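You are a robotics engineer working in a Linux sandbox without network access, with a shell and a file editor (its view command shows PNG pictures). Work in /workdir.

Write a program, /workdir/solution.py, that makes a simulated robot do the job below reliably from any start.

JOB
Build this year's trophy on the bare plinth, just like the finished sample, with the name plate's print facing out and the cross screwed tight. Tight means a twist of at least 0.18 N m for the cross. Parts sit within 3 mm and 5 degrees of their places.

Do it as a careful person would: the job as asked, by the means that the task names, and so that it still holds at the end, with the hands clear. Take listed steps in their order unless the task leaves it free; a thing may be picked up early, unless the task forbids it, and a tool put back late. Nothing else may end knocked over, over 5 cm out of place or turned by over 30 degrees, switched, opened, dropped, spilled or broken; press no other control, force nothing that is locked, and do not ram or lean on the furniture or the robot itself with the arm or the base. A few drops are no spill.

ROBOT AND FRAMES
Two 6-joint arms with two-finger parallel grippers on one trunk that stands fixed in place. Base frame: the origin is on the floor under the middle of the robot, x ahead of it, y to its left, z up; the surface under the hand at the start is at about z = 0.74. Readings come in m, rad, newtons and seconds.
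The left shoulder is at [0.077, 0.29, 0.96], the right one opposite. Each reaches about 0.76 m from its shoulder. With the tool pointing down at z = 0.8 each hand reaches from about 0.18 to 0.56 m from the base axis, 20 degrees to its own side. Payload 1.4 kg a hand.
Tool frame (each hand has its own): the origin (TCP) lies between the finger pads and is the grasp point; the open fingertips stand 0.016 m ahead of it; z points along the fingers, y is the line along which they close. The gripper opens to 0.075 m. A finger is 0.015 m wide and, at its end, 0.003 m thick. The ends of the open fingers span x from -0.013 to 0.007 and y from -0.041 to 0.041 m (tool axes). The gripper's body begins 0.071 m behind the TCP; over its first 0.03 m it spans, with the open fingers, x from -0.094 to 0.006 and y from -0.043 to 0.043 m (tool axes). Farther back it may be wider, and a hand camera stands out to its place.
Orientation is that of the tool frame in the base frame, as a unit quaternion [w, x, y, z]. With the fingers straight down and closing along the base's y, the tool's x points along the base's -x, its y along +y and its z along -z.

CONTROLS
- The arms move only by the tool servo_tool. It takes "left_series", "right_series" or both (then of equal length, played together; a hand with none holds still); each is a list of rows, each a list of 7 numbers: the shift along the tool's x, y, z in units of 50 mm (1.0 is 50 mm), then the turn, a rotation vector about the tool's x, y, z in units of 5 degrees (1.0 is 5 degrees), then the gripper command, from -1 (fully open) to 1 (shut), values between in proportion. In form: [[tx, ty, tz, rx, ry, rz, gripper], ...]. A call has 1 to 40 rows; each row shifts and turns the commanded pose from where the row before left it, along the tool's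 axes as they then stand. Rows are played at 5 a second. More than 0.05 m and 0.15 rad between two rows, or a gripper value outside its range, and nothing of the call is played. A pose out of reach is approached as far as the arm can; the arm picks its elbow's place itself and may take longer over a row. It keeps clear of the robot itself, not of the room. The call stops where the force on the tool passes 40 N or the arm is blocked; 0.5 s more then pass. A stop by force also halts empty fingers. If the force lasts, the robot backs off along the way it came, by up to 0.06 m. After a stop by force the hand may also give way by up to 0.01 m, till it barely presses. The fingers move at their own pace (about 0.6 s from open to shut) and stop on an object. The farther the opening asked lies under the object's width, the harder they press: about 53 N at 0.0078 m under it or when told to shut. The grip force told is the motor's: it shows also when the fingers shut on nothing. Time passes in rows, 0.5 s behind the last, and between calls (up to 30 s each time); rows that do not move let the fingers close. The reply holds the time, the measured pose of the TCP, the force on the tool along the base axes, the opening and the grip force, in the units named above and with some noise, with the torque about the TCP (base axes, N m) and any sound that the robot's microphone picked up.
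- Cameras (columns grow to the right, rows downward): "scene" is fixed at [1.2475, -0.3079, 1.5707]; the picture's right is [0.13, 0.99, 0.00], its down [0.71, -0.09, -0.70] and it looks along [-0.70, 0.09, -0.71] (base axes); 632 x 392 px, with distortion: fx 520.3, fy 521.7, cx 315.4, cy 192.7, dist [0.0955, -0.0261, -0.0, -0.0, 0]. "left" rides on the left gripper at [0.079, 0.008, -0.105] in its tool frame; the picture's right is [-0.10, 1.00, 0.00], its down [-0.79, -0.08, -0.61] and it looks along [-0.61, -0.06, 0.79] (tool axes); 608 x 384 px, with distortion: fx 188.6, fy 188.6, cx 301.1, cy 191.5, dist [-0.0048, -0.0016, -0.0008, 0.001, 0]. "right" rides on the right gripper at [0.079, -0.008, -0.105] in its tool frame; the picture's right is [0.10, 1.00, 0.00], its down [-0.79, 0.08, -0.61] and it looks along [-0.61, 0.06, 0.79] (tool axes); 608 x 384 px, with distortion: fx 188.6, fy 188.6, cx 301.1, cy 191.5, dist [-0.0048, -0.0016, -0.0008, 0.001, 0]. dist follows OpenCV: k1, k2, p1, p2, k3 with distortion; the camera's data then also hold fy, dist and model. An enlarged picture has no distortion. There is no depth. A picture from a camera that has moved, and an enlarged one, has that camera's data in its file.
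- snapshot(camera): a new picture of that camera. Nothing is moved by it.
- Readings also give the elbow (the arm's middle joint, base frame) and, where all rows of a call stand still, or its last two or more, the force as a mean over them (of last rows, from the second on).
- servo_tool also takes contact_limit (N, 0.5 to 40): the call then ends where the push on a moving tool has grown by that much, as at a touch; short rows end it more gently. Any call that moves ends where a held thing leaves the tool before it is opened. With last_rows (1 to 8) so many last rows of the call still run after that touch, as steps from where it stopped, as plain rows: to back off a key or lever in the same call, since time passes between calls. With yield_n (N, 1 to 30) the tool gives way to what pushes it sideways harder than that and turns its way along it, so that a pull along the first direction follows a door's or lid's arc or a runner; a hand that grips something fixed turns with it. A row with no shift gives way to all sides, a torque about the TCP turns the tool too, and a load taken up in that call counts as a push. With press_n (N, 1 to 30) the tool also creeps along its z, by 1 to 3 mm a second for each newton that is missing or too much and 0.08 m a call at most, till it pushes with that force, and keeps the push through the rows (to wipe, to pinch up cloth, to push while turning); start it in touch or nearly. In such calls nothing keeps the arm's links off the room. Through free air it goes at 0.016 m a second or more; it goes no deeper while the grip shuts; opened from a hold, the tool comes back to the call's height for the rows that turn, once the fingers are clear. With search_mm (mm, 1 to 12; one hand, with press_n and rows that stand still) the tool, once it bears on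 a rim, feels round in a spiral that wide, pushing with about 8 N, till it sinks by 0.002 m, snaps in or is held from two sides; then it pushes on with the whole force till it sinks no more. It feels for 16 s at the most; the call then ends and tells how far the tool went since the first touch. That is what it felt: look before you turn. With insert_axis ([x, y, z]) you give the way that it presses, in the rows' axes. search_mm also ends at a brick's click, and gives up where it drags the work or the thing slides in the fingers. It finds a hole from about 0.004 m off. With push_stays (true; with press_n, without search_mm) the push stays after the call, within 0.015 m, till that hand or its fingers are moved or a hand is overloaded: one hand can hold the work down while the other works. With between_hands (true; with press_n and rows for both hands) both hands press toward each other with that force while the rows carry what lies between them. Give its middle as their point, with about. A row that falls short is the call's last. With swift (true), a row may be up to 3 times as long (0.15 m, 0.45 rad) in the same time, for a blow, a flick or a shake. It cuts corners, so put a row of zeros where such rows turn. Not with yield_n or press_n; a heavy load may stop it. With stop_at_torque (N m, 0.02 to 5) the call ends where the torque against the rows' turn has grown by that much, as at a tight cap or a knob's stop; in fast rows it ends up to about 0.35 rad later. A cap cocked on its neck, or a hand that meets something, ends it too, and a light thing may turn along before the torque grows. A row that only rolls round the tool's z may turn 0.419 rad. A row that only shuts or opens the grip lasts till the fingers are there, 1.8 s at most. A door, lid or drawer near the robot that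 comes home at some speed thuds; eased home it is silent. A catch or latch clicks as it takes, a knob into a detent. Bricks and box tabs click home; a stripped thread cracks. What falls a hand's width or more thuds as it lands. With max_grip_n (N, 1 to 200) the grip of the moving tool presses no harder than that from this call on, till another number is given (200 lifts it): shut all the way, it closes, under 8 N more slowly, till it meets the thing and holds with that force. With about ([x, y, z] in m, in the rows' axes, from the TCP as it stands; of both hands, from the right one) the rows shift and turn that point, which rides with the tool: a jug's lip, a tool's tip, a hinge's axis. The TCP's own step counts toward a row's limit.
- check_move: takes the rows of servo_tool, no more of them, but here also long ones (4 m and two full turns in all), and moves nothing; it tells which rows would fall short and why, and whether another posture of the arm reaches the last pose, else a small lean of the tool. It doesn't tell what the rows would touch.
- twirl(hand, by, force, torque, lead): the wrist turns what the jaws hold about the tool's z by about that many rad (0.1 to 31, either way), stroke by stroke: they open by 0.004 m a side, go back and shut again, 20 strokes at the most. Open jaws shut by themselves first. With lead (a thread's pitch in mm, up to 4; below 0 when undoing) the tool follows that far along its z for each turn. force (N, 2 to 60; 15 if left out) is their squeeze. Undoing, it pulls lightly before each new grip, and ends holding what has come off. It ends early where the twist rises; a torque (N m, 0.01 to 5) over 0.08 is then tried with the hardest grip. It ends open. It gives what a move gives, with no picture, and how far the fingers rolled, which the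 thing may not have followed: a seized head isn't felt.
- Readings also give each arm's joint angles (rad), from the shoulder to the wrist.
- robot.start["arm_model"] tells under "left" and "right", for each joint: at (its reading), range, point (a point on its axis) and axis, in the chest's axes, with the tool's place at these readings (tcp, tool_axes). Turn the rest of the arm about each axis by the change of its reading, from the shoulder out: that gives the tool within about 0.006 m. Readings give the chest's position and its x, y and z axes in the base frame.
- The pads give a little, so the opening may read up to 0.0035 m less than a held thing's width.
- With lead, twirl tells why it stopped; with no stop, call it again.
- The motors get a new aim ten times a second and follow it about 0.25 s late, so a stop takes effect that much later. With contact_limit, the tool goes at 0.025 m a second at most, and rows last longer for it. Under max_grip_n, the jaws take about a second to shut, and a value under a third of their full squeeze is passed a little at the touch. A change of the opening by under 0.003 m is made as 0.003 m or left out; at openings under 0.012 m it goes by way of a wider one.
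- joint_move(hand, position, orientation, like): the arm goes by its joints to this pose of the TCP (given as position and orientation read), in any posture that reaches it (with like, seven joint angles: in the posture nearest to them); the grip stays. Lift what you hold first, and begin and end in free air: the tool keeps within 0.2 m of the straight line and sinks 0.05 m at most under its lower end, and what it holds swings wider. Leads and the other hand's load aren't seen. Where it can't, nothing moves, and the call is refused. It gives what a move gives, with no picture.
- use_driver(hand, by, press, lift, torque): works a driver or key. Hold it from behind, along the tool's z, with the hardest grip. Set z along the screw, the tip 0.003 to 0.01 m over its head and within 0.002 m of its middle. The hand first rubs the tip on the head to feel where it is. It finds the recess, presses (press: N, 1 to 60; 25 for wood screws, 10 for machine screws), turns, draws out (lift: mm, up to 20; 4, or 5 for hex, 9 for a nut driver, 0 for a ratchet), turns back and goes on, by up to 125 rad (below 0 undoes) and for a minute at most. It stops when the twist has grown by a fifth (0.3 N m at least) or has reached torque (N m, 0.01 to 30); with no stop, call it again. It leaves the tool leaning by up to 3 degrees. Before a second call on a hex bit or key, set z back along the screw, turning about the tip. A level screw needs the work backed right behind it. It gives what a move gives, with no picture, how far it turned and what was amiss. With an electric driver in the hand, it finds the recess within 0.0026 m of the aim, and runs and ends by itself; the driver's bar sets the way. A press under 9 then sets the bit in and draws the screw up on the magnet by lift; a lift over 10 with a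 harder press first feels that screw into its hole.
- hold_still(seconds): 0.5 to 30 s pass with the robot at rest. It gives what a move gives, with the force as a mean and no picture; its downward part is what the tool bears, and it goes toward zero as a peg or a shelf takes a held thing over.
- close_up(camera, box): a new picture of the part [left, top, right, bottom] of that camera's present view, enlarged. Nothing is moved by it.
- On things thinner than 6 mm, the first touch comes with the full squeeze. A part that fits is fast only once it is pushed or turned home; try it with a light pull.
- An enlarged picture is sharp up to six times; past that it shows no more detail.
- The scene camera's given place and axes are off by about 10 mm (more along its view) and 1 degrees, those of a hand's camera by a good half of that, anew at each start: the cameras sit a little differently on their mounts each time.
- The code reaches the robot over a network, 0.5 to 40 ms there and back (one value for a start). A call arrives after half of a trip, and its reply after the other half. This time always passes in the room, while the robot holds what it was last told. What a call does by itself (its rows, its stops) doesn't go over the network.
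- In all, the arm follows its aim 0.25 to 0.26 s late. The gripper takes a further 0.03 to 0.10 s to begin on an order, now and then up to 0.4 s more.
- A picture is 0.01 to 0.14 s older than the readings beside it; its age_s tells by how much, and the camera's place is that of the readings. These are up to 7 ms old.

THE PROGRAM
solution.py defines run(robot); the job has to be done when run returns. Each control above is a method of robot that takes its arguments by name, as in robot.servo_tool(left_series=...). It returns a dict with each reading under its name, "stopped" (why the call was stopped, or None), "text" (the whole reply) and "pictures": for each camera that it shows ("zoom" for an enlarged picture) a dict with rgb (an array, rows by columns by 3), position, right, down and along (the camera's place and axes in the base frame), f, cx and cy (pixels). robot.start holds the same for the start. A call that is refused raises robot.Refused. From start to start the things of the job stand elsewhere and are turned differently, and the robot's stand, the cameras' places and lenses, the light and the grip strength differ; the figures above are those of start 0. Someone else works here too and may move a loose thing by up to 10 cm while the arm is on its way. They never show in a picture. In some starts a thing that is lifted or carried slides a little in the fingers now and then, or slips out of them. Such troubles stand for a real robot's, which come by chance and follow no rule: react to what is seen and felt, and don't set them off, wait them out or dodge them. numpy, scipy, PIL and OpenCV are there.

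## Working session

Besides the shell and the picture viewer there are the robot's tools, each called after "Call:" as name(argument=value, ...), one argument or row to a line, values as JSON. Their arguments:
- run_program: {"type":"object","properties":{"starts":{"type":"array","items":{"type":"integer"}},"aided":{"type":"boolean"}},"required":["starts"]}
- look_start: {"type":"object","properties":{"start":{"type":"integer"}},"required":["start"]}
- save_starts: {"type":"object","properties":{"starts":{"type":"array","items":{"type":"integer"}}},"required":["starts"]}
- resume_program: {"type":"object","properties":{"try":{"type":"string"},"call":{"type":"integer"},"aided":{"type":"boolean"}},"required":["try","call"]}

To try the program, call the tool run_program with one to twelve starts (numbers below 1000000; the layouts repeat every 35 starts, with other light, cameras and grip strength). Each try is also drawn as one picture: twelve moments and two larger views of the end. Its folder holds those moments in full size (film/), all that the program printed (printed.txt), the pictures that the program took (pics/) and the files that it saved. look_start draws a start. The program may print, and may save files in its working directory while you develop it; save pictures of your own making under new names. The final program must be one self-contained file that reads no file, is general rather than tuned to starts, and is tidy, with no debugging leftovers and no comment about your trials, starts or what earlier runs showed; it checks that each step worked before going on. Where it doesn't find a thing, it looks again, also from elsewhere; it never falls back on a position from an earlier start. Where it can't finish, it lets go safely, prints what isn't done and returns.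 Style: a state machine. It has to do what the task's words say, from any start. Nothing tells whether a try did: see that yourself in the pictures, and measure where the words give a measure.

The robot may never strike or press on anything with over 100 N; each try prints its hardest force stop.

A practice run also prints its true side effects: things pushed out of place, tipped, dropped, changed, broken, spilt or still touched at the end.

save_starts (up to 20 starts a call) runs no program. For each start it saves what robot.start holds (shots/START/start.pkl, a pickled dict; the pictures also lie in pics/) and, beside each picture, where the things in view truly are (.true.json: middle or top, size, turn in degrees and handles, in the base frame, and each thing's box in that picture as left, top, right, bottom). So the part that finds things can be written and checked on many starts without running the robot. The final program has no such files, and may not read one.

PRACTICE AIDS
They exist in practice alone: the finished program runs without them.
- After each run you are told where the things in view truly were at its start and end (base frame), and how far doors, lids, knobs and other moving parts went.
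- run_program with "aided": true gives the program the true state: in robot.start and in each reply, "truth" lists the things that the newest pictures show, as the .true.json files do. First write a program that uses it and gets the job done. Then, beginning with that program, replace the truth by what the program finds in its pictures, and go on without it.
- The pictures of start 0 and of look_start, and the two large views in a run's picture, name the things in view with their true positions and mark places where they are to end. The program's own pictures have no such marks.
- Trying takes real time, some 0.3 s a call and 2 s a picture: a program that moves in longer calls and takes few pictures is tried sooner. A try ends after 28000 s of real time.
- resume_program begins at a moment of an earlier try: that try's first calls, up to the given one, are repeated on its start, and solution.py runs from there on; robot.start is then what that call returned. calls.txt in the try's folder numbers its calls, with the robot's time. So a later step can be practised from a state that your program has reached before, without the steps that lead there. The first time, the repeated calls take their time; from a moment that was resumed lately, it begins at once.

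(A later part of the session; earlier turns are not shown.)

```bash
cd /workdir && cat dev/e_arm.py
```

```text
# ---------------------------------------------------------------- one arm

SHELF = prism(0.045, 0, 0.85, 0.255, 0.86)      # the robot's own, on which both arms stand
OWN_BODY = [SHELF, prism(-0.01, 0, 2.0, radius=0.04),
            prism(0.06, 0.3, 1.0, radius=0.05), prism(0.06, -0.3, 1.0, radius=0.05)]
ARMS_DISAGREE = 0.015       # how far the two arms' notions of one place may differ
DEAD_BAND = np.array([5, 5, 14, 15, 11, 11]) * 0.001        # how far each motor trails its aim, by friction
LOADED_BAND = np.array([0, 1.9, 0, 0, 0, 0]) * 0.001        # more of that for each N m on the shoulder
SAG = np.array([0, 0, -6, 1, 0, 0]) * 0.001                 # how far the aim has to lead against gravity
PLAY = np.array([3.3, 1.5, 0.6, 0.4, 2.3, 1.2]) * 0.001     # how far each link trails its motor
STIFFNESS = np.array([80.0, 80, 80, 10, 10, 10])            # N m for each radian between aim and motor
SCATTER = np.array([1.5, 2.5, 2, 2, 1.2, 1.5]) * 0.001      # how unsure the size of a small step is
JOINT_SETS = np.arange(1, 64)[:, None] >> np.arange(6) & 1


class Trouble(Exception):
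    """A step did not work; the state machine decides how to go on."""


def camera_pose(picture):
    axes = np.c_[picture["right"], picture["down"], picture["along"]]
    return pose(Rotation.from_matrix(axes).as_matrix(), picture["position"])


def gauge_of(tolerances, yaw=0.02, way=UP):
    """Turns a miss in place and turn into multiples of its tolerances; sideways misses count from a line that way."""
    gauge = np.eye(6)
    gauge[:2, 2] = -way[:2] / way[2]
    return gauge / np.r_[tolerances, 0.02, 0.02, yaw][:, None]


def unhidden(eyes, points, centres, radii):
    """For each eye and its point: does the sight line pass clear of the spheres?"""
    lines = points - eyes
    lengths = np.sum(lines ** 2, 1)[:, None]
    along = lines @ centres.T - np.sum(lines * eyes, 1)[:, None]
    away = np.sum(centres ** 2, 1) - 2 * eyes @ centres.T + np.sum(eyes ** 2, 1)[:, None]
    shares = np.clip(along / lengths, 0, 1)
    return np.all(away - 2 * shares * along + shares ** 2 * lengths > (radii + 0.004) ** 2, axis=1)


def unblocked(eyes, points, obstacles, margin=0.0):
    """For each eye and its point: does the sight line pass clear of the obstacles?"""
    shares = np.linspace(0.03, 0.9, 30)[:, None, None] ** 1.5
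    return distances(obstacles, points + shares * (eyes - points)).min(0) > margin


class Arm:
    """Moves one arm through postures and takes pictures with its camera.

    Postures are true joint angles; motors and aim are angles as the robot reads and commands them.
    """

    def __init__(self, robot, side):
        start = robot.start
        self.robot, self.side = robot, side
        self.linkage, self.as_read = (Linkage(start["arm_model"][side], np.array(start["chest position"])) for _ in range(2))
        self.offsets = np.zeros(6)      # true angles less read angles, without load
        self.flex = np.zeros(6)         # more of that for each N m on a joint
        self.links = np.array(start[side + "_joint angles"])[MOVING]
        self.read(start)
        self.aim = self.motors.copy()
        self.grip = -1.0
        self.weight = 0.0               # of what it holds
        self.load = self.other = None
        picture = start["pictures"][side]
        self.lens = picture["f"], np.array([picture["cx"], picture["cy"]]), np.array(picture["rgb"].shape[1::-1])
        self.mount = inverse(self.as_read.forward(self.motors)) @ camera_pose(picture)
        self.table_colour = None

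    def read(self, reply):
        """Takes in a reply. The finely read TCP sharpens the coarsely read joint angles."""
        motors = np.array(reply[self.side + "_joint angles"])[MOVING]
        slopes = self.as_read.jacobian(motors)[:3]
        miss = reply[self.side + "_position"] - self.as_read.forward(motors)[:3, 3]
        self.motors = motors + slopes.T @ np.linalg.solve(slopes @ slopes.T + 0.01 * np.eye(3), miss)
        self.links = np.clip(self.links, self.motors - PLAY, self.motors + PLAY)
        self.opening = reply[self.side + "_gripper_width"]
        self.force = np.array(reply[self.side + "_contact_force"])
        self.twist = reply[self.side + "_ft_torque"][2]
        self.reply = reply

    def bent(self, links):
        """The true posture for the links' read angles."""
        return links + self.offsets + self.flex * self.linkage.weight_torques(links + self.offsets)

    @property
    def joints(self):
        return self.bent(self.links)

    @property
    def tool(self):
        return self.linkage.forward(self.joints)

    @property
    def camera(self):
        return self.tool @ self.mount

    def sag(self, postures):
        """How far the aim has to lead against gravity."""
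        return SAG - self.linkage.weight_torques(postures, self.weight) / STIFFNESS

    def band(self, postures):
        """How far the aim has to lead against friction and play."""
        return DEAD_BAND + PLAY + LOADED_BAND * np.abs(self.linkage.weight_torques(postures))

    @property
    def easy_aim(self):
        """The aim under which no joint creeps on."""
        return self.links + self.sag(self.joints)

    def posture(self, tools):
        return self.linkage.backward(tools)

    def play(self, aims, **options):
        """Plays one row for each aim, more for a long step. Returns why the robot stopped short, or None."""
        chain = [self.aim]
        for aim in aims:
            step = inverse(self.as_read.forward(chain[-1])) @ self.as_read.forward(aim)
            count = 1 + int(max(np.linalg.norm(step[:3, 3]) / 0.047, np.linalg.norm(turn_vector(step[:3, :3])) / 0.143))
            chain += list(np.linspace(chain[-1], aim, count + 1)[1:])
        for first in range(0, len(chain) - 1, 40):
            tools = self.as_read.forward(chain[first:first + 41])
            steps = [inverse(a) @ b for a, b in zip(tools, tools[1:])]
            rows = [[*(step[:3, 3] / 0.05), *(turn_vector(step[:3, :3]) / (5 * DEG)), self.grip] for step in steps]
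            reply = self.robot.servo_tool(**{self.side + "_series": np.array(rows).tolist()}, **options)
            self.read(reply)
            self.aim = chain[first + len(rows)]
            if reply["stopped"] or "commanded pose is now" in reply["text"]:
                self.aim = self.motors.copy()
                return reply["stopped"] or "short"
        return None

    def ease(self):
        """Sets the aim outright to where the arm is, which rows alone cannot do. For free air only."""
        aim = self.easy_aim
        tool = self.as_read.forward(aim)
        try:
            self.read(self.robot.joint_move(
                hand=self.side, position=tool[:3, 3].tolist(), like=self.reply[self.side + "_joint angles"],
                orientation=np.roll(Rotation.from_matrix(tool[:3, :3]).as_quat(), 1).tolist()))
            self.aim = aim
        except self.robot.Refused:
            self.play([aim])

    def paced(self, corners, stride):
        """Postures along a chain of postures, at most a stride apart, starting and ending gently."""
        fine = np.vstack([np.linspace(a, b, 12, endpoint=False) for a, b in zip(corners, corners[1:])] + [corners[-1]])
        tools = self.linkage.forward(fine)
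        shifts = np.linalg.norm(np.diff(tools[:, :3, 3], axis=0), axis=1)
        turns = np.linalg.norm(np.diff(tools[:, :3, :3], axis=0), axis=(1, 2)) / np.sqrt(2)
        cost = np.r_[0, np.cumsum(np.max([shifts / stride, turns / min(0.12, 5 * stride),
                                          np.abs(np.diff(fine, axis=0)).max(1) / 0.16], 0) + 1e-9)]
        count = int(np.ceil(cost[-1]))
        weights = np.ones(count) if count < 4 else np.r_[0.3, 0.7, np.ones(count - 1), 0.6, 0.3, 0.1]
        marks = np.cumsum(weights) / weights.sum() * cost[-1]
        return np.stack([np.interp(marks, cost, fine[:, k]) for k in range(6)], 1)

    def follow(self, postures, stride):
        """Goes through the postures, each motor's aim leading by its friction."""
        if np.any(self.linkage.slack(np.array(postures)) < -0.02):
            raise Trouble("the %s arm cannot reach that far" % self.side)
        start = self.joints
        path = self.paced(np.vstack([start, postures]), stride)
        bending = self.flex * (self.linkage.weight_torques(path) - self.linkage.weight_torques(start))
        reached, ways, aims = self.links, np.zeros(6), []
        for links, band, sag in zip(self.links + path - start - bending, self.band(path), self.sag(path)):
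            moves = np.abs(links - reached) > 0.001
            ways = np.where(moves, np.sign(links - reached), ways)
            reached = np.where(moves, links, reached)
            aims.append(reached + ways * band + sag)
        self.links = np.where(ways, reached - ways, self.links)
        stopped = self.play(aims)
        if stopped:
            raise Trouble("the %s arm was stopped (%s)" % (self.side, stopped))

    def move(self, postures, stride=0.028, free=False):
        """Follows the postures and ends with the aims at ease, so that no joint creeps on."""
        self.follow(postures, stride)
        if free:
            self.ease()
        else:
            self.play([self.easy_aim])

    def press(self, point, force):
        """Pushes with a point of the hand by aiming beyond it, as far as the joints give under that force."""
        give = self.linkage.jacobian(self.joints, apply(self.tool, point))[:3].T @ force / STIFFNESS
        for share in (1.0, 0.8, 0.6):
            aim = self.easy_aim + share * give
            if not self.play([*np.linspace(self.aim, aim, 8)[1:], aim, aim]):
                return
        raise Trouble("the %s hand cannot keep up its push" % self.side)

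    def glide(self, tools, stride=0.012, free=False):
        """Goes straight from each tool pose to the next."""
        postures = []
        for start, end in zip([self.tool] + tools, tools):
            swing = turn_vector(start[:3, :3].T @ end[:3, :3])
            postures += [self.posture(pose(start[:3, :3] @ turn(share * swing), start[:3, 3] + share * (end - start)[:3, 3]))
                         for share in np.linspace(0.2, 1, 5)]
        self.move(postures, stride, free=free)

    def settle(self, goal, gauge, point):
        """Nudges single joints until a point of the hand and the hand's turn are within tolerance of the goal.

        The gauge turns a miss into multiples of its tolerance. The aim of a joint that sticks leads more each time.
        """
        ways, leads = np.zeros(6), np.zeros(6)
        for count in range(25):
            tool, joints = self.tool, self.joints
            miss = gauge @ np.r_[apply(goal, point) - apply(tool, point), turn_vector(goal[:3, :3] @ tool[:3, :3].T)]
            if np.linalg.norm(miss[:3]) < 1 and np.linalg.norm(miss[3:]) < 1.5:
                return count
            slopes = gauge @ self.linkage.jacobian(joints, apply(tool, point))
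            steps = np.array([np.linalg.lstsq(slopes * used, miss, rcond=None)[0] * used for used in JOINT_SETS])
            step = steps[np.argmin(np.sum((miss - steps @ slopes.T) ** 2, 1) + JOINT_SETS @ np.sum((slopes * SCATTER) ** 2, 0))]
            leads = np.where(np.sign(step) * ways > 0, leads + 0.0025, 0.0)
            ways, target = np.sign(step), self.easy_aim + step
            if leads.max() > 0.025 or self.linkage.slack(joints + step) < -0.02:
                raise Trouble("the %s hand is held back by something" % self.side)
            aim = target + ways * (self.band(joints) + leads)
            before=self.motors,self.links
            self.play([*np.linspace(self.aim, aim, 2 + int(np.abs(step).max() / 0.012))[1:], aim, target])
            DEV.setdefault('nudges',[]).append((self.side,count,miss,step,leads,aim,*before,self.motors,self.links,self.band(joints),self.sag(joints),joints,self.weight))
        return -1

    def set_opening(self, opening, **options):
        self.grip = float(np.clip(1 - 2 * opening / WIDEST, -1, 1))
        self.play([self.aim] * 3, **options)

    def spheres(self, postures, opening=None):
        """The spheres that fill the arm as it is, or with an empty hand of the given opening."""
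        return arm_spheres(self.linkage, postures, *((self.opening, self.load) if opening is None else (opening,)))

    def clearance(self, postures, obstacles, opening=None, alone=False):
        """Least distance of arm, hand and load to the obstacles and (unless alone) the other arm, for each posture."""
        centres, radii = self.spheres(postures, opening)
        others = OWN_BODY[:2] + [min(OWN_BODY[2:], key=lambda body: body[1] * self.linkage.base[1])]
        gaps = distances(list(obstacles) + others, centres) - radii
        gaps[:, :-7] = np.minimum(gaps[:, :-7], distances(OWN_BODY[2:], centres[:, :-7]) - radii[:-7])
        if alone:
            return gaps.min(1)
        return np.minimum(gaps.min(1), self.apart(postures, self.other, [self.other.joints], opening))

    def apart(self, postures, other, other_postures, opening=None):
        """For each posture: the least distance to the other arm in any of its postures."""
        centres, radii = self.spheres(postures, opening)
        theirs, their_radii = other.spheres(other_postures)
        gaps = np.full(centres.shape[:2], np.inf)
        for radius in np.unique(their_radii):
            balls = theirs[:, their_radii == radius].reshape(-1, 3)
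            gaps = np.minimum(gaps, cdist(centres.reshape(-1, 3), balls).min(1).reshape(gaps.shape) - radius)
        return (gaps - radii).min(1) - ARMS_DISAGREE

    def finger_covers(self):
        """The fingers in their own camera's frame."""
        return [apply(inverse(self.mount), piece) for piece in fingers(self.opening)]

    def sees(self, postures, points, obstacles=(), opening=None, alone=False):
        """For each posture and point: is the point in the picture, hidden by no part of the robot and no obstacle?"""
        cameras = self.linkage.forward(np.atleast_2d(postures)) @ self.mount
        eyes, points = np.broadcast_arrays(cameras[:, None, :3, 3], points)
        local = (points - eyes) @ cameras[:, :3, :3]
        focal, centre, size = self.lens
        pixels = local[..., :2] / np.maximum(local[..., 2:], 0.01) * focal + centre
        seen = np.all((pixels > 10) & (pixels < size - 10), axis=2)
        shares = (SHELF[2] - points[..., 2:]) / np.maximum(eyes[..., 2:] - points[..., 2:], 1e-6)
        seen &= (shares[..., 0] < 0) | (shares[..., 0] > 1) | (distances([SHELF], points + shares * (eyes - points)) > 0.004)
        spheres = hand_spheres(self.opening if opening is None else opening)[:-7]
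        seen[seen] = unhidden(0 * local[seen], local[seen], apply(inverse(self.mount), spheres[:, :3]), spheres[:, 3])
        if not alone:
            centres, radii = self.other.spheres(self.other.joints, self.other.opening)
            seen[seen] = unhidden(eyes[seen], points[seen], centres[0], radii)
        if len(obstacles):
            seen[seen] = unblocked(eyes[seen], points[seen], obstacles)
        return seen

    def route(self, goal, obstacles, margin=0.03):
        """Postures that lead to the goal well clear of the obstacles; the margin is less only near both ends."""
        start = self.joints
        ends = self.linkage.forward(np.array([start, goal]))[:, :3, 3]
        at_ends = self.clearance([start, goal], obstacles)
        if not at_ends[1] > 0:
            raise Trouble("the %s arm has no room where it is to go" % self.side)

        def passable(a, b):
            line = np.linspace(a, b, 3 + int(np.abs(a - b).max() / 0.04))
            away = np.linalg.norm(self.linkage.forward(line)[:, None, :3, 3] - ends, axis=2)
            needed = np.minimum(margin, (at_ends - 0.003 + 0.15 * away).min(1))
            return np.all(self.clearance(line, obstacles) > needed)

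        def raised(joints, by):
            return np.maximum(joints - [0, by, 0, 0, 0, 0], self.linkage.limits[:, 0] + 0.05)

        def lifted(joints, by):
            above = self.linkage.backward(shifted(self.linkage.forward(joints), by * UP))
            return above if self.linkage.slack(above) > 0.03 else raised(joints, 2 * by)

        if passable(start, goal):
            return [goal]
        exits, entries = ([end] + [lifted(end, by) for by in (0.06, 0.13, 0.22)] + [raised(end, by) for by in (0.5, 0.8)]
                          for end in (start, goal))
        random = np.random.default_rng(0)
        for attempt in range(12):
            exits = [q for q in exits if self.linkage.slack(q) > 0.02 and passable(start, q)] + [start]
            entries = [q for q in entries if self.linkage.slack(q) > 0.02 and passable(q, goal)] + [goal]
            pairs = sorted(((a, b) for a in exits for b in entries),
                           key=lambda pair: np.linalg.norm(np.diff([start, *pair, goal], axis=0), axis=1).sum())
            for a, b in pairs[:60]:
                if passable(a, b):
                    return [a, b, goal]
            exits, entries = ([raised(end, 0.4) + random.normal(0, 0.3, 6) for _ in range(10)] for end in (start, goal))
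        raise Trouble("no clear way for the %s arm" % self.side)

    def go(self, goal, obstacles):
        self.move(self.route(goal, obstacles), free=True)

    def look(self, points=None, border=1.25):
        """An enlarged view that takes in the given points; without points, the widest view."""
        local = block((-900, 900), (-900, 900), (100,)) if points is None else apply(inverse(self.camera), points)
        box = zoom_box(self.lens, local, border)
        picture = self.robot.close_up(camera=self.side, box=box)["pictures"]["zoom"]
        view = View(picture, self.camera, self.table_colour)
        self.table_colour = view.table_colour
        note(shot=(self,picture))
        return view


def zoom_box(lens, points, border):
    focal, centre, size = lens
    pixels = np.atleast_2d(points)[:, :2] / np.maximum(np.atleast_2d(points)[:, 2:], 0.01) * focal + centre
    low, high = np.clip(pixels.min(0), 0, size), np.clip(pixels.max(0), 0, size)
    half = size / 2 * np.clip(border * np.max((high - low) / size), 1 / 6, 0.98)
    middle = np.clip((low + high) / 2, half, size - half)
    return np.r_[middle - half, middle + half].tolist()
```

```bash
cd /workdir && cat dev/f_find.py
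```

```text
# ---------------------------------------------------------------- finding things in pictures

def twist(frame):
    return np.concatenate([frame[..., :3, 3], turn_vector(frame[..., :3, :3])], -1)


def nudged(frame, change):
    return frame @ pose(turn(change[3:]), change[:3])


def fit_fingers(view, opening, mount):
    """The tool's pose in its camera's frame, tried from several distances."""
    pieces, fits = fingers(opening)[:6], []
    for nearer in np.arange(-18, 19, 6) * MM:
        guess = shifted(inverse(mount), (0, 0, -nearer))
        _, frame = sighted(view, [(pieces, "dark")], guess, 0.2)
        roots = apply(frame, block((-90, 15), (-80, 80), (-22, -60)))
        fits.append(Fit([(view, pieces, "dark", [roots])], pose(guess[:3, :3], frame[:3, 3]), [0.01] * 6))
    return max(fits, key=lambda fit: fit.support - 0.1 * fit.error)


def front_of_plinth(built):
    """The brass at the plinth's front: the slot's rim, and the plate once it stands in it."""
    return SLOT_RIM + ([apply(goal_on_plinth("name plate"), PLATE_TOP)] if "name plate" in built else [])


def fit_plinth(view, guess, shift, tilt, covers=(), built=()):
    """The plinth's pose in the camera's frame, from a guess that may be off by a shift and a tilt."""
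    spread, swing = [shift] * 3 + [tilt] * 3, 2 * (shift / np.linalg.norm(guess[:3, 3]) + tilt)
    front, fits = front_of_plinth(built), []
    stack = [np.vstack(placed(name)) for name in built if name != "name plate"]

    def hidden(frame, pieces):
        return list(covers) + [apply(frame, piece) for piece in stack + pieces]

    for body, reaches in (([(PLINTH_BLOCK, "dark")], (10, 5, -3)), ([], (-20, -14, -8, -5)), ([(PLINTH_FACE, "grey")], (4, -4))):
        _, frame = sighted(view, body + [(front, "brass")], guess, swing)
        if shift > 0.004:
            frame = Fit([(view, *mark, hidden(frame, front[1:])) for mark in body] + [(view, front, "brass", hidden(frame, []))],
                        frame, spread, (30, 15, 8)).frame
        marks = [(view, pieces, material, hidden(frame, front[1:] + ROD))
                 for pieces, material in ((PLINTH_FACE, None), (SLOT_RIM, "brass"), (SLOT, None))]
        frame = Fit(marks[:2], frame, spread, reaches).frame
        fits.append(Fit(marks + [(view, ROD + ROD_TIP, None, hidden(frame, front[1:]))], frame, spread, (-4, -3, -2)))
        if fits[-1].support > 0.93:
            break
    return max(fits, key=lambda fit: fit.support)


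def share(view, material, pieces, frame, covers=()):
    """How much of a shape's uncovered silhouette shows a material."""
    mask = silhouette(view, pieces, frame) & ~silhouette(view, covers, np.eye(4))
    return float(view.maps[material][mask].mean()) if mask.any() else 0.0


def dark_blocks(view, table):
    """Places of the dark patches on the table that are about as large as a plinth, nearest first."""
    places = []
    for blob in blobs(grown(grown(view.maps["dark"] > 0.5, -1), 1), 150):
        place = view.on_plane(centroid(blob), table + 0.02)
        size = silhouette(view, PLINTH_BLOCK, inverse(view.camera) @ pose(None, place + 0.01 * UP)).sum()
        if 0.3 * size < blob.sum() < 2.8 * size and view.maps["table"][grown(blob, 4) & ~grown(blob, 2)].mean() > 0.5:
            places.append(place)
    return sorted(places, key=np.linalg.norm)


def first_plinth_fit(view, place, built=()):
    """Fits a plinth that is turned any way; None unless it fits well and its rod is as bare or as full as told."""
    guesses = [inverse(view.camera) @ pose(turn([0, 0, yaw]), place + 0.01 * UP) @ pose(None, (0.008, 0, 0))
               for yaw in np.arange(0, 360, 15) * DEG]
    marks = [(PLINTH_BLOCK, "dark"), (front_of_plinth(built), "brass")]
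    ranked = sorted((sighted(view, marks, guess, 0.1) for guess in guesses), key=lambda found: -found[0])
    fit = max((fit_plinth(view, frame, 0.015, 0.04, (), built) for _, frame in ranked[:3]), key=lambda fit: fit.support)
    shown = [share(view, STACK[name].material, placed(name), fit.frame) > 0.4 for name in ("round foot", "cone", "crown")]
    note('first',place,fit.support,shown,fit=(PLINTH_BLOCK,fit.frame))
    return fit if fit.support > (0.65 if built else 0.85) and shown[1] == ("cone" in built) and shown[2] >= ("crown" in built) else None


class Calibration:
    """Fits the arms' errors and the plinth's pose to sightings of the plinth.

    The values: for each arm six joint offsets, the flex of three joints and six for its camera's mount;
    then two for the tilt of the robot's stand and four for the plinth.
    """

    USUAL = np.r_[np.zeros(6), 0.001, 0.003, 0.005]
    SPREAD = np.array([0.02, 0.02, 0.02, 0.05, 0.04, 0.04, 0.001, 0.004, 0.008])

    def __init__(self, arms, table):
        self.arms, self.table = arms, table
        self.hands, self.sightings = {}, {arm: [] for arm in arms}
        self.values = np.r_[np.tile(np.r_[self.USUAL, np.zeros(6)], 2), np.zeros(6)]
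        self.plinth = None

    @staticmethod
    def whitener(fit, shift, tilt):
        return np.linalg.inv(np.linalg.cholesky(fit.covariance + np.diag([shift ** 2] * 3 + [tilt ** 2] * 3)))

    def add_fingers(self, arm, fit):
        self.hands[arm] = fit.frame, self.whitener(fit, 0.0001, 0.002)
        arm.mount = inverse(fit.frame)

    def add_plinth(self, arm, fit):
        if self.plinth is None:
            seen = arm.camera @ fit.frame
            self.values[32:] = *seen[:2, 3], self.table + PLINTH_HEIGHT, bearing(seen[:3, 0])
        self.sightings[arm].append((arm.links.copy(), inverse(fit.frame), self.whitener(fit, 0.0006, 0.003)))
        self.values = least_squares(self.misses, self.values, loss="soft_l1", f_scale=2, x_scale=0.01, max_nfev=25).x
        self.adopt(self.values)

    def adopt(self, values):
        middle = np.mean([arm.linkage.base for arm in self.arms], 0)
        for arm, own in zip(self.arms, values[:30].reshape(2, 15)):
            arm.offsets, arm.flex = own[:6], np.r_[0, own[6:9], 0, 0]
            arm.mount = inverse(nudged(self.hands[arm][0], own[9:]))
            arm.linkage.stand = pose(turn([*values[30:32], 0]), middle) @ pose(None, -middle)
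        self.plinth = standing(*values[32:])

    def sighting_misses(self, arm):
        if not self.sightings[arm]:
            return np.zeros((0, 6))
        links, unseen, whiteners = map(np.array, zip(*self.sightings[arm]))
        errors = unseen @ np.linalg.inv(arm.linkage.forward(arm.bent(links)) @ arm.mount) @ self.plinth
        return (whiteners @ twist(errors)[..., None])[..., 0]

    def misses(self, values):
        self.adopt(values)
        rows = [values[30:32] / 0.03, [(values[34] - self.table - PLINTH_HEIGHT) / 0.005]]
        for arm, own in zip(self.arms, values[:30].reshape(2, 15)):
            rows += [(own[:9] - self.USUAL) / self.SPREAD, self.hands[arm][1] @ own[9:], self.sighting_misses(arm).ravel()]
        return np.concatenate(rows)

    def agreeing(self, arm):
        """How many of an arm's sightings the fitted model explains."""
        return int(np.sum(np.linalg.norm(self.sighting_misses(arm), axis=1) < 8))


def fit_thing(view, shape, guess, shift, tilt, covers=()):
    """A thing's pose in the camera's frame, from a guess that may be off by a shift and a tilt."""
    spread = [shift] * 3 + [*np.broadcast_to(tilt, 3)]
    middle = apply(guess, shape.middle)
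    _, swung = sighted(view, [(shape.pieces, shape.material)], guess, 1.5 * shift / np.linalg.norm(middle))
    found = shifted(guess, apply(swung, shape.middle) - middle)
    outer = [(view, shape.pieces, shape.material, covers)]
    features = outer + [(view, [detail], None, covers) for detail in shape.details
                        if -unit(middle) @ guess[:3, 2] > 0.15]
    starts = [guess, found, Fit(outer, found, spread, (16, 8)).frame]
    return max((Fit(features, start, spread, (-7, -5, -3, -2)) for start in starts), key=lambda fit: fit.support)


def fit_hand(view, guess, opening, shape, hold, covers):
    """The other arm's tool pose in the camera's frame, from the joint outline of its fingers and what they hold."""
    pieces, load = fingers(opening)[:6], [apply(hold, piece) for piece in shape.pieces]
    _, swung = sighted(view, [(load + pieces, "dark"), (load, shape.material)], guess, 0.012 / np.linalg.norm(guess[:3, 3]))
    starts = [guess, shifted(guess, (swung - guess)[:3, 3])]
    return max((Fit([(view, pieces + load, None, covers)], start, [0.005] * 3 + [0.02] * 3, (-16, -12, -8, -5, -3)) for start in starts),
               key=lambda fit: fit.support)


def patches(view, least):
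    """The patches of yellow and white on the table, with their holes filled."""
    return blobs(filled(grown(grown(view.maps["yellow"] + view.maps["white"] > 0.5, 1), -1) & view.over_table), least)


def overlap(mask, patch, occupied):
    """How well a silhouette matches a patch; it may also reach over other occupied pixels."""
    return np.count_nonzero(mask & occupied) / max(np.count_nonzero(mask | patch), 1)


def laid_over(view, patch, occupied, shape, rest, floor):
    """Moves a resting pose over a floor to where its silhouette covers a patch. Returns how well it does, and that pose."""
    into, height = inverse(view.camera), floor + apply(rest, shape.middle)[2]
    place = view.on_plane(centroid(patch), height)
    frame = shifted(rest, (*place[:2], floor))
    mask = silhouette(view, shape.pieces, into @ frame)
    if not 0.4 < np.count_nonzero(mask) / np.count_nonzero(patch) < 2.5:
        return 0.0, frame
    for _ in range(1 if view.over_table[mask].all() else 4):
        frame = shifted(frame, place - view.on_plane(centroid(mask & view.over_table), height))
        mask = silhouette(view, shape.pieces, into @ frame)
    return overlap(mask, patch, occupied), frame


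def slid_to(view, frame, point, height):
    """Moves a pose along the line of sight until one of its points is at a height."""
    point = apply(frame, point)
    return shifted(frame, view.on_plane(view.project(apply(inverse(view.camera), point)), height) - point)


def identify(view, patch, table, shapes, covers):
    """Which of the named shapes lies on the table where a patch is, and its pose; None unless one clearly fits best."""
    into, white, occupied = inverse(view.camera), view.maps["yellow"][patch].mean() < 0.3, patch | (view.maps["table"] < 0.5)
    ranked = [(*laid_over(view, patch, occupied, shape, rest, table), name)
              for name, shape in shapes.items() if (shape.material == "white") == white for rest in rests(name)]
    found, tried = {}, Counter()
    for match, frame, name in sorted(ranked, key=lambda guess: -guess[0]):
        if match > 0 and tried[name] < 3 and tried.total() < 6:
            tried[name] += 1
            fit = fit_thing(view, shapes[name], into @ frame, 0.004, looseness(name, frame, 0.1), covers)
            score = min(overlap(silhouette(view, shapes[name].pieces, fit.frame), patch, occupied), fit.support)
            if name not in found or score > found[name][0]:
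                found[name] = score, name, frame, view.camera @ fit.frame
    best = sorted(found.values(), key=lambda guess: -guess[0])
    if best: note('identify',[(f[1],round(float(f[0]),2)) for f in best[:2]],fit=(AT_REST[best[0][1]].pieces,into@best[0][3]))
    if not best or best[0][0] < max([0.75] + [guess[0] + 0.1 for guess in best[1:]]):
        return None
    _, name, frame, seen = best[0]
    if name == "name plate":
        seen = seen @ plate_flip(view, into @ seen)
    middle = shapes[name].middle
    return name, slid_to(view, followed(frame, seen, middle), middle, apply(frame, middle)[2])


def fit_fallen(view, patch, name, floors, covers_of):
    """The pose of a fallen thing that lies anyhow on one of the floors where a patch is; None unless it fits well."""
    shape, into, fits = SHAPES[name], inverse(view.camera), []
    ranked = sorted((laid_over(view, patch, patch, shape, rest, floor) for rest in falls(name) for floor in floors),
                    key=lambda guess: -guess[0])
    tried = []
    for match, frame in ranked:
        if match < 0.45 or len(tried) > 11:
            break
        if sum(abs(frame[2, 2] - other[2, 2]) < 0.01 for other in tried) < 3:
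            tried.append(frame)
            seen = Fit([(view, shape.pieces, shape.material, covers_of(frame))], into @ frame, [0.005] * 3 + [0.15] * 3, (24, 16, 8)).frame
            covers = covers_of(view.camera @ seen)
            fit = fit_thing(view, shape, seen, 0.004, 0.1, covers)
            shown = ~silhouette(view, covers, np.eye(4))
            mask, frame = silhouette(view, shape.pieces, fit.frame), view.camera @ fit.frame
            lowest = shape.points[np.argmin(shape.points @ frame[2, :3])]
            floor = min(floors, key=lambda floor: abs(floor - apply(frame, lowest)[2]))
            if abs(floor - apply(frame, lowest)[2]) < 0.008 and np.count_nonzero(mask & shown) > 0.55 * np.count_nonzero(mask):
                fits.append((fit.support + overlap(mask & shown, patch & shown, patch) - 0.2 * fit.error, slid_to(view, frame, lowest, floor), fit))
    if not fits:
        return None
    score, frame, fit = max(fits, key=lambda found: found[0])
    note('fallen',name,score,fit.support,fit.error,[round(float(f[0]),2) for f in fits],frame[:3,3],frame[2,:3],fit=(shape.pieces,fit.frame))
    if score < 1.5:
        return None
    return frame @ plate_flip(view, fit.frame) if name == "name plate" else frame


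def plate_flip(view, frame):
    """The half turn about its middle, if any, that puts a fitted plate's print on the right face and right way up.

    Only the upper line of the print reaches out to both sides.
    """
    eye = apply(inverse(frame), (0, 0, 0))
    along, up = np.meshgrid(np.linspace(-32, 32, 193), np.linspace(2, 32, 91))
    pixels = view.project(apply(frame, np.stack([np.full(up.shape, 1.5 * np.sign(eye[0])), along, up], -1) * MM))
    red, yellow = (cv2.remap(image, *np.float32(pixels).transpose(2, 0, 1), cv2.INTER_LINEAR)
                   for image in (view.rgb[..., 0], view.maps["yellow"]))
    strokes = cv2.morphologyEx(np.log(red + 6), cv2.MORPH_BLACKHAT, np.ones((1, 9))) > 0.15
    bands = [(np.abs(along) > 15) & (np.abs(up - height) < 3) for height in (27, 7)]
    upper, lower = (strokes[band].mean() for band in bands)
    legible = abs(eye[0]) * view.focal / (eye @ eye) > 1200 and view.contains(pixels).all()
    printed = max(upper, lower) > 0.1
    blank = max(upper, lower) < 0.01 and min(yellow[band].mean() for band in bands) > 0.8
    note('print',abs(eye[0]) * view.focal / (eye @ eye),np.sign(eye[0]),legible,upper,lower,min(yellow[band].mean() for band in bands))
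    reverse, invert = legible and (printed if eye[0] > 0 else blank), legible and printed and lower > 2 * upper
    rotation = turn(np.pi * reverse * UP) @ turn([np.pi * invert, 0, 0])
    return pose(rotation, PLATE.middle - rotation @ PLATE.middle)


def looseness(name, frame, yaw):
    """How far a resting thing may be turned from a guess, about each of its own axes."""
    return 0.01 + yaw * np.abs(frame[2, :3]) * (name not in STACK or abs(frame[2, 2]) < 0.95)


def followed(frame, seen, middle):
    """A resting pose, moved and turned about the upright to where its thing was seen."""
    turned = pose(turn(turn_vector(seen[:3, :3] @ frame[:3, :3].T) * UP) @ frame[:3, :3])
    return shifted(turned, apply(seen, middle) - apply(turned, middle))


def fit_rod(view, frame, lowest, reach, covers=()):
    """Moves a guess of the plinth's pose sideways until the bare part of its rod meets two straight edges."""
    step, axis, tip = 0.1 * MM, frame[:3, 2], apply(frame, ROD_LENGTH * UP)
    side = unit(np.cross(axis, tip))
    depths = np.arange(3 * MM, ROD_LENGTH - lowest, 0.25 * MM)
    middles = view.project(tip - depths[:, None] * axis)
    visible = view.contains(middles, 3)
    for cover in covers:
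        visible &= ~within(hull_of(view, cover), middles)
    depths = depths[visible]
    if len(depths) < 8:
        raise Trouble("the rod is hidden")
    width, count = round(2 * ROD_RADIUS / step), int((reach + ROD_RADIUS) / step) + 8
    best = (-1.0, None)
    for slant in np.arange(-0.03, 0.0301, max(0.002, 0.2 * MM / np.ptp(depths))):
        offsets = np.arange(-count, count + 1) * step + slant * (depths[:, None] - depths.mean())
        at = view.project(tip - depths[:, None, None] * axis + offsets[..., None] * side).astype(np.float32)
        strip = cv2.blur(cv2.remap(view.rgb, at[..., 0], at[..., 1], cv2.INTER_LINEAR, None, cv2.BORDER_REPLICATE), (1, 21))
        steep = np.linalg.norm(strip[:, 2:] - strip[:, :-2], axis=2)
        edges = cv2.dilate(ramp(steep - cv2.blur(steep, (15, 1)), 0.5, 5), np.ones((1, 3)))
        scores = np.sqrt(edges[:, width:] * edges[:, :-width]).mean(0)
        if scores.max() > best[0]:
            best = scores.max(), slant, (np.argmax(scores) + 1 + width / 2 - count) * step
    score, slant, offset = best
    pivot, lean = tip - depths.mean() * axis, turn(slant * np.cross(side, axis))
    guess = pose(lean, pivot - lean @ pivot + offset * side) @ frame
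    bare = np.vstack([circle(ROD_RADIUS, ROD_LENGTH - depth) for depth in depths[[0, -1]]])
    fit = Fit([(view, [bare], None, covers)], guess, [0.003] * 3 + [0.01] * 3, (-3, -2))
    fit.score = score
    return fit


def fit_tip(view, frame, reach, covers=()):
    """Moves a guess of the plinth's pose until the top of its full stack, and then the rod's tip, meet their edges."""
    neck, crown = placed("neck"), placed("crown")
    middle, starts = apply(frame, crown[0].mean(0)), [frame]
    for marks in ([(crown, "white"), (neck, "brass")], [(neck, "brass")]):
        _, swung = sighted(view, marks, frame, 1.5 * reach / np.linalg.norm(middle))
        starts += [shifted(frame, apply(swung, crown[0].mean(0)) - middle + lift * frame[:3, 2]) for lift in (0, -0.003, 0.003)]
    fits = [Fit([(view, neck + crown, None, covers)], start, [0.003] * 3 + [0.004] * 3, (-12, -9, -7, -5, -4)) for start in starts]
    stack = max(fits, key=lambda fit: fit.support)
    covers = list(covers) + [apply(stack.frame, piece * [0.85, 0.85, 1] - 0.0015 * UP) for piece in crown[-2:]]
    tip = Fit([(view, ROD_TIP, None, covers)], stack.frame, [0.0008] * 3 + [0.0005] * 3, (-5, -4, -3, -2))
    note(fit=(neck+crown,stack.frame))
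    return tip if tip.support > 0.6 else stack
```

```bash
cd /workdir && cat dev/g_plan.py
```

```text
# ---------------------------------------------------------------- the table, and ways to take things

TABLE = 0.74
TALLEST = 0.25              # nothing on the table stands higher than this
GRID = np.mgrid[0.14:0.87:0.04, -0.72:0.73:0.04].reshape(2, -1).T       # places at which the table is looked at
POST_OPENING = 26 * MM      # lets the fingers swing freely about the top of the cross
APPROACH = 0.045            # the hand comes straight down from this far above a grasp


def footprint(points):
    """The least upright box around some points."""
    (x, y), (length, width), degrees = cv2.minAreaRect(np.float32(points[:, :2]) * 1000)
    return prism(x * MM, y * MM, points[:, 2].max(), length * MM, width * MM, degrees * DEG)


def solid(shape, frame):
    """The obstacle that a thing makes."""
    points = apply(frame, shape.points)
    if (isinstance(shape, TurnedPart) or shape is CROSS) and abs(frame[2, 2]) > 0.95:
        return prism(*frame[:2, 3], points[:, 2].max(), radius=shape.radius)
    return footprint(points)


def in_front(piece, points, eye):
    """Is the eye on a piece's side of that face of its box which parts it best from some points?"""
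    faces = np.r_[np.eye(3), -np.eye(3)]
    extents = np.max(piece @ faces.T, 0)
    best = np.argmax(np.min(points @ faces.T, 0) - extents)
    return faces[best] @ eye < extents[best]


class Bench:
    """What is known of the table and the things on it."""

    def __init__(self):
        self.table = TABLE
        self.bare = np.zeros(len(GRID), bool)       # where the table's top has been seen
        self.plinth = self.sample = None
        self.plinth_lost = False
        self.loose = {}                             # poses of the things that lie on the table
        self.last_seen = {}                         # their last known poses, which outlast a loss
        self.built = []                             # names of the things that are in place on the plinth
        self.fallen = set()                         # names of the things that may lie anyhow
        self.shapes = dict(AT_REST)                 # what each looks like on the table
        self.clutter = []                           # obstacles for whatever else was seen

    def enter(self, name, frame):
        self.loose[name] = self.last_seen[name] = frame
        self.clutter = [thing for thing in self.clutter if distances([thing], frame[:3, 3]) > 0.005]

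    def add_clutter(self, obstacle):
        """Of two estimates of one thing, the lower one is kept."""
        same = [thing for thing in self.clutter if np.linalg.norm(thing[:2] - obstacle[:2]) < 0.025]
        self.clutter = [thing for thing in self.clutter if np.linalg.norm(thing[:2] - obstacle[:2]) >= 0.025]
        self.clutter.append(min(same + [obstacle], key=lambda thing: thing[2]))

    @property
    def holder_empty(self):
        return self.shapes["name plate"] is PLATE

    @property
    def grid(self):
        return np.c_[GRID, np.full(len(GRID), self.table)]

    def room(self):
        """The table, and walls to either side beyond which there may be anything."""
        sides = np.r_[GRID[self.bare, 1], -0.62, 0.5]
        return [prism(0.5, 0, self.table, 1.4, 3.0), prism(0.5, sides.min() - 0.5, 2.0, 2.0, 1.0),
                prism(0.5, sides.max() + 0.5, 2.0, 2.0, 1.0)]

    def unknown(self):
        """The obstacles while it is not known what stands where."""
        return self.obstacles() + [prism(0.8, 0, self.table + TALLEST, 0.9, 3.0), prism(0.5, 0, self.table + 0.06, 1.0, 3.0)]

    def covers(self, camera, name, points):
        """The other things that may hide some points from a camera, in the camera's frame."""
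        solids = [(frame, piece) for other, frame in self.loose.items() if other != name
                  for piece in (self.shapes[other].pieces if other == "holder" else [self.shapes[other].points])]
        solids += [(self.plinth, np.vstack(placed(other))) for other in self.built
                   if other != name and (name not in self.built or other == "name plate")]
        if name not in self.built:
            solids += [(self.plinth, piece) for piece in PLINTH_BLOCK + ROD]
        solids = [apply(inverse(camera) @ frame, piece) for frame, piece in solids
                  if in_front(piece, apply(inverse(frame), points), apply(inverse(frame), camera[:3, 3]))]
        return [piece for piece in solids if piece[:, 2].min() > 0.005]

    def floors(self, place):
        """The obstacles on which a thing that has fallen near a place may lie: the holder and the plinth."""
        found = [footprint(apply(self.plinth, PLINTH_POINTS))]
        if "holder" in self.loose:
            found.append(footprint(apply(self.loose["holder"], HOLDER)))
        return [floor for floor in found if distances([floor], np.r_[place[:2], self.table]) < 0.04]

    def trophies(self, without=()):
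        """The obstacles that the plinth, what is built on it and the sample make."""
        found = []
        for plinth, names in ((self.plinth, set(self.built) - set(without)), (self.sample, SHAPES)):
            if plinth is not None:
                found += [footprint(apply(plinth, PLINTH_POINTS))]
                found += [solid(SHAPES[name], plinth @ goal_on_plinth(name)) for name in names]
        if self.plinth is not None and "rod" not in without:
            found.append(prism(*apply(self.plinth, ROD_LENGTH * UP), radius=ROD_RADIUS))
        return found

    def things(self, without=()):
        return (self.clutter + self.trophies(without)
                + [solid(self.shapes[name], frame) for name, frame in self.loose.items() if name not in without])

    def obstacles(self, without=()):
        return self.room() + self.things(without)

    def free_spots(self, name):
        near = cdist(GRID, GRID) < 0.06
        return self.grid[(near @ self.bare.astype(int) >= 7) & (distances(self.things([name]), self.grid) > 0.05)]


def pinching(point, floor, heading, lean):
    """The tool's pose with its pads over a point and its lowest corner at a height."""
    axes = leaning(heading, lean)
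    position = point - axes @ PAD_POINT
    position[2] = floor - np.min(FINGER_CORNERS @ axes[2])
    return pose(axes, position)


def heading_of(tool):
    return wrap(bearing(tool[:3, 1]) - np.pi / 2)


def lean_of(tool):
    return float(np.arctan2(-tool[2, 0], -tool[2, 2]))


def carrying(frame, hold, heading):
    """The tool's pose that holds a thing at a pose, turned about the thing's upright to give a heading."""
    swing = heading - heading_of(frame @ inverse(hold))
    return pose(turn(swing * UP) @ frame[:3, :3], frame[:3, 3]) @ inverse(hold)


def outward_of(arm, frame):
    return bearing(frame[:3, 3] - arm.linkage.base)


def workable(arm, tools, lifts, slack=0.07):
    """For each tool pose: does the arm reach it at all these heights above it?"""
    lifted = np.stack([shifted(np.array(tools), lift * UP) for lift in lifts], 1)
    return arm.linkage.slack(arm.posture(lifted)).min(1) > slack


def grasp_choices(name, frame, outward):
    """Families of tool poses that take a resting thing: the opening that they need, and each pose with its cost."""
    place, leans = frame[:3, 3], np.arange(-24, 64, 3) * DEG

    def family(point, floor, headings, best_lean, weight, extra=0.0):
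        return [(pinching(point, floor, heading, lean), weight * abs(lean - best_lean * DEG) + abs(wrap(heading - outward)) + extra)
                for lean in leans for heading in headings]

    if name == "name plate":
        ahead = bearing(frame[:3, 0]) + np.array([0, np.pi])
        return [(WIDEST, family(place, place[2] + 18 * MM, ahead, 39, 4) + family(place, place[2] + 27 * MM, ahead, 39, 4, 2)),
                (0.022, family(place, place[2] + 20 * MM, ahead + np.pi / 2, 24, 2, 1))]
    if name == "cross":
        along = bearing(frame[:3, 2]) + np.array([0, np.pi])
        bar, middle = apply(frame, [26 * MM * UP, CROSS.middle])
        return [(0.048, family(bar, bar[2] - 4.5 * MM, along, -6, 4)),
                (0.058, family(middle, bar[2] - 4.5 * MM, along + np.pi / 2, 30, 2, 1))]
    part, headings = STACK[name], outward + np.arange(-135, 136, 15) * DEG
    return [(min(WIDEST, part.width + 0.016), family(place, place[2] + part.pinch, headings, 44, 6)
             + family(place, place[2] + part.waist - 0.001, headings[7:12], 44, 6, 2))]


def deliverable(arm, bench, name, holds, opening):
    """For each way of holding a thing: can the arm bring it to its place on the plinth?"""
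    if name == "name plate":
        tools = bench.plinth @ goal_on_plinth(name) @ np.linalg.inv(holds)
        good = workable(arm, tools, (0, 0.05))
        for lift in (0, 0.03):
            postures = arm.posture(shifted(tools[good], lift * UP))
            good[good] = arm.clearance(postures, bench.obstacles([name]), opening, alone=True) > 0.006
        return good
    tip = bench.plinth @ pose(None, ROD_LENGTH * UP)
    tools = [carrying(tip, hold, outward_of(arm, tip)) for hold in holds]
    steep = np.array([lean_of(tool) > (60 if name == "cross" else 33) * DEG and abs(tool[2, 1]) < 0.3 for tool in tools])
    return steep & workable(arm, tools, (0.04, 0, -0.01) if name == "cross" else (0.04, 0, -0.05))


Grasp = namedtuple("Grasp", "cost arm hold opening direct")


def plan_grasps(arms, bench, name, frame):
    """The ways to take a thing, the best first. Those that lead straight to its place come before all others."""
    grasps, things, shape = [], bench.things([name]) + bench.room()[1:], SHAPES[name]
    marks = apply(frame, (shape.middle + shape.corners) / 2)
    for arm in arms:
        for opening, choices in grasp_choices(name, frame, outward_of(arm, frame)):
            tools, costs = map(np.array, zip(*choices))
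            keep = workable(arm, tools, (0, APPROACH), 0.015)
            if not keep.any():
                continue
            tools, holds, postures = tools[keep], np.linalg.inv(tools[keep]) @ frame, arm.posture(tools[keep])
            gaps = np.minimum(*(arm.clearance(arm.posture(shifted(tools, lift * UP)), things, opening, alone=True)
                                for lift in (0, APPROACH)))
            heights = arm.clearance(postures, bench.room()[:1], opening, alone=True)
            hidden = sum(weight * ~arm.sees(arm.posture(shifted(tools, lift * UP)), marks, things, opening, True).all(1)
                         for lift, weight in ((APPROACH, 4), (0.004, 2)))
            direct = deliverable(arm, bench, name, holds, opening)
            reach = np.linalg.norm(frame[:2, 3] - arm.linkage.base[:2])
            cramped = (250 * np.maximum(0.02 - gaps, 0) + 60 * np.maximum(0.08 - arm.linkage.slack(postures), 0)
                       + 500 * np.maximum(0.003 - heights, 0))
            costs = costs[keep] + cramped + hidden + 3 * reach + 20 * ~direct
            grasps += [Grasp(costs[index], arm, holds[index], opening, direct[index])
                       for index in np.flatnonzero((gaps > 0.003) & (heights > 0.0005) & (direct | (name != "name plate")))]
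    return sorted(grasps, key=lambda grasp: grasp.cost)


def plan_relay(arm, bench, name, hold, lay):
    """A pose on free table in which the arm can leave a thing lying as it lay, for a better grasp."""
    shape, arms = SHAPES[name], (arm, arm.other)
    rest = resting(shape, lay[:3, :3])
    frames = np.array([standing(*spot, yaw) @ rest for spot in bench.free_spots(name) for yaw in np.arange(0, 360, 20) * DEG]
                      ).reshape(-1, 4, 4)
    frames = frames[workable(arm, frames @ inverse(hold), (0, APPROACH), 0.12)]
    gaps = arm.clearance(arm.posture(frames @ inverse(hold)), bench.things([name]) + bench.room()[1:], arm.opening + 0.016, True)
    frames, gaps = frames[gaps > 0.015], gaps[gaps > 0.015]
    costs = [min(6 * abs(np.linalg.norm(frame[:2, 3] - each.linkage.base[:2]) - 0.42)
                 + np.hypot(*frame[:2, 2]) * abs(wrap(bearing(frame[:3, 2]) - outward_of(each, frame))) for each in arms)
             + 0.5 * abs(wrap(heading_of(frame @ inverse(hold)) - outward_of(arm, frame))) - 50 * min(gap, 0.04)
             for frame, gap in zip(frames, gaps)]
    trials = [(grasp.cost, index) for index in np.argsort(costs)[:10]
              for grasp in plan_grasps(arms, bench, name, frames[index])[:1]]
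    if not trials:
        raise Trouble("there is no free place to put the %s" % name)
    return frames[min(trials)[1]]


def turning_grip(cross, heading, lean, lift=0.0):
    """The tool's pose on the top of the cross as it stands on the rod."""
    return pinching(cross[:3, 3], cross[2, 3] + 33 * MM + lift, heading, lean)


def plan_strokes(arms, bench, cross):
    """The arm, the lean and the range of headings that leave most room for quarter turns of the cross."""
    best = []
    for arm, lean in ((arm, lean) for arm in arms for lean in np.array([55, 62, 69]) * DEG):
        headings = outward_of(arm, cross) + np.arange(-70, 71, 5) * DEG
        postures = arm.posture(np.array([turning_grip(cross, heading, lean) for heading in headings]))
        gaps = arm.clearance(postures, bench.obstacles(SHAPES), POST_OPENING, alone=True)
        room = np.minimum(np.minimum(2 * arm.linkage.slack(postures), 0.3), np.nan_to_num(gaps) * 25)
        best += [(room[low:low + 21].min() - 0.002 * abs(low - 4) - 0.3 * (lean - 55 * DEG), arm, lean, headings[low:low + 21])
                 for low in range(9)]
    room, *choice = max(best, key=lambda choice: choice[0])
    if room < -0.08:
        raise Trouble("neither arm can turn the cross")
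    return choice


def plan_hold_down(arm, bench, sweep):
    """The pose in which a shut hand bears on the plinth, clear of the other arm's postures."""
    points = apply(bench.plinth, block((-8, -35), (-46, 46), (0,)))
    choices = [(pinching(point, point[2], outward_of(arm, bench.plinth) + aside, lean), abs(lean - 0.6) + abs(aside) / 2 + index // 2)
               for index, point in enumerate(points) for lean in np.arange(20, 61, 5) * DEG for aside in np.arange(-70, 71, 10) * DEG]
    tools, costs = map(np.array, zip(*choices))
    keep = workable(arm, tools, (0, APPROACH))
    gaps = np.inf
    for lift in (0.012, APPROACH):
        postures = arm.posture(shifted(tools[keep], lift * UP))
        gaps = np.minimum(gaps, np.minimum(arm.clearance(postures, bench.obstacles(), 0.0, alone=True) + 0.01,
                                           arm.apart(postures, arm.other, sweep, 0.0)))
    if not np.any(gaps > 0.012):
        raise Trouble("the %s hand has no room to hold the plinth down" % arm.side)
    return tools[keep][np.argmin(costs[keep] - 200 * np.minimum(gaps, 0.021))]
```

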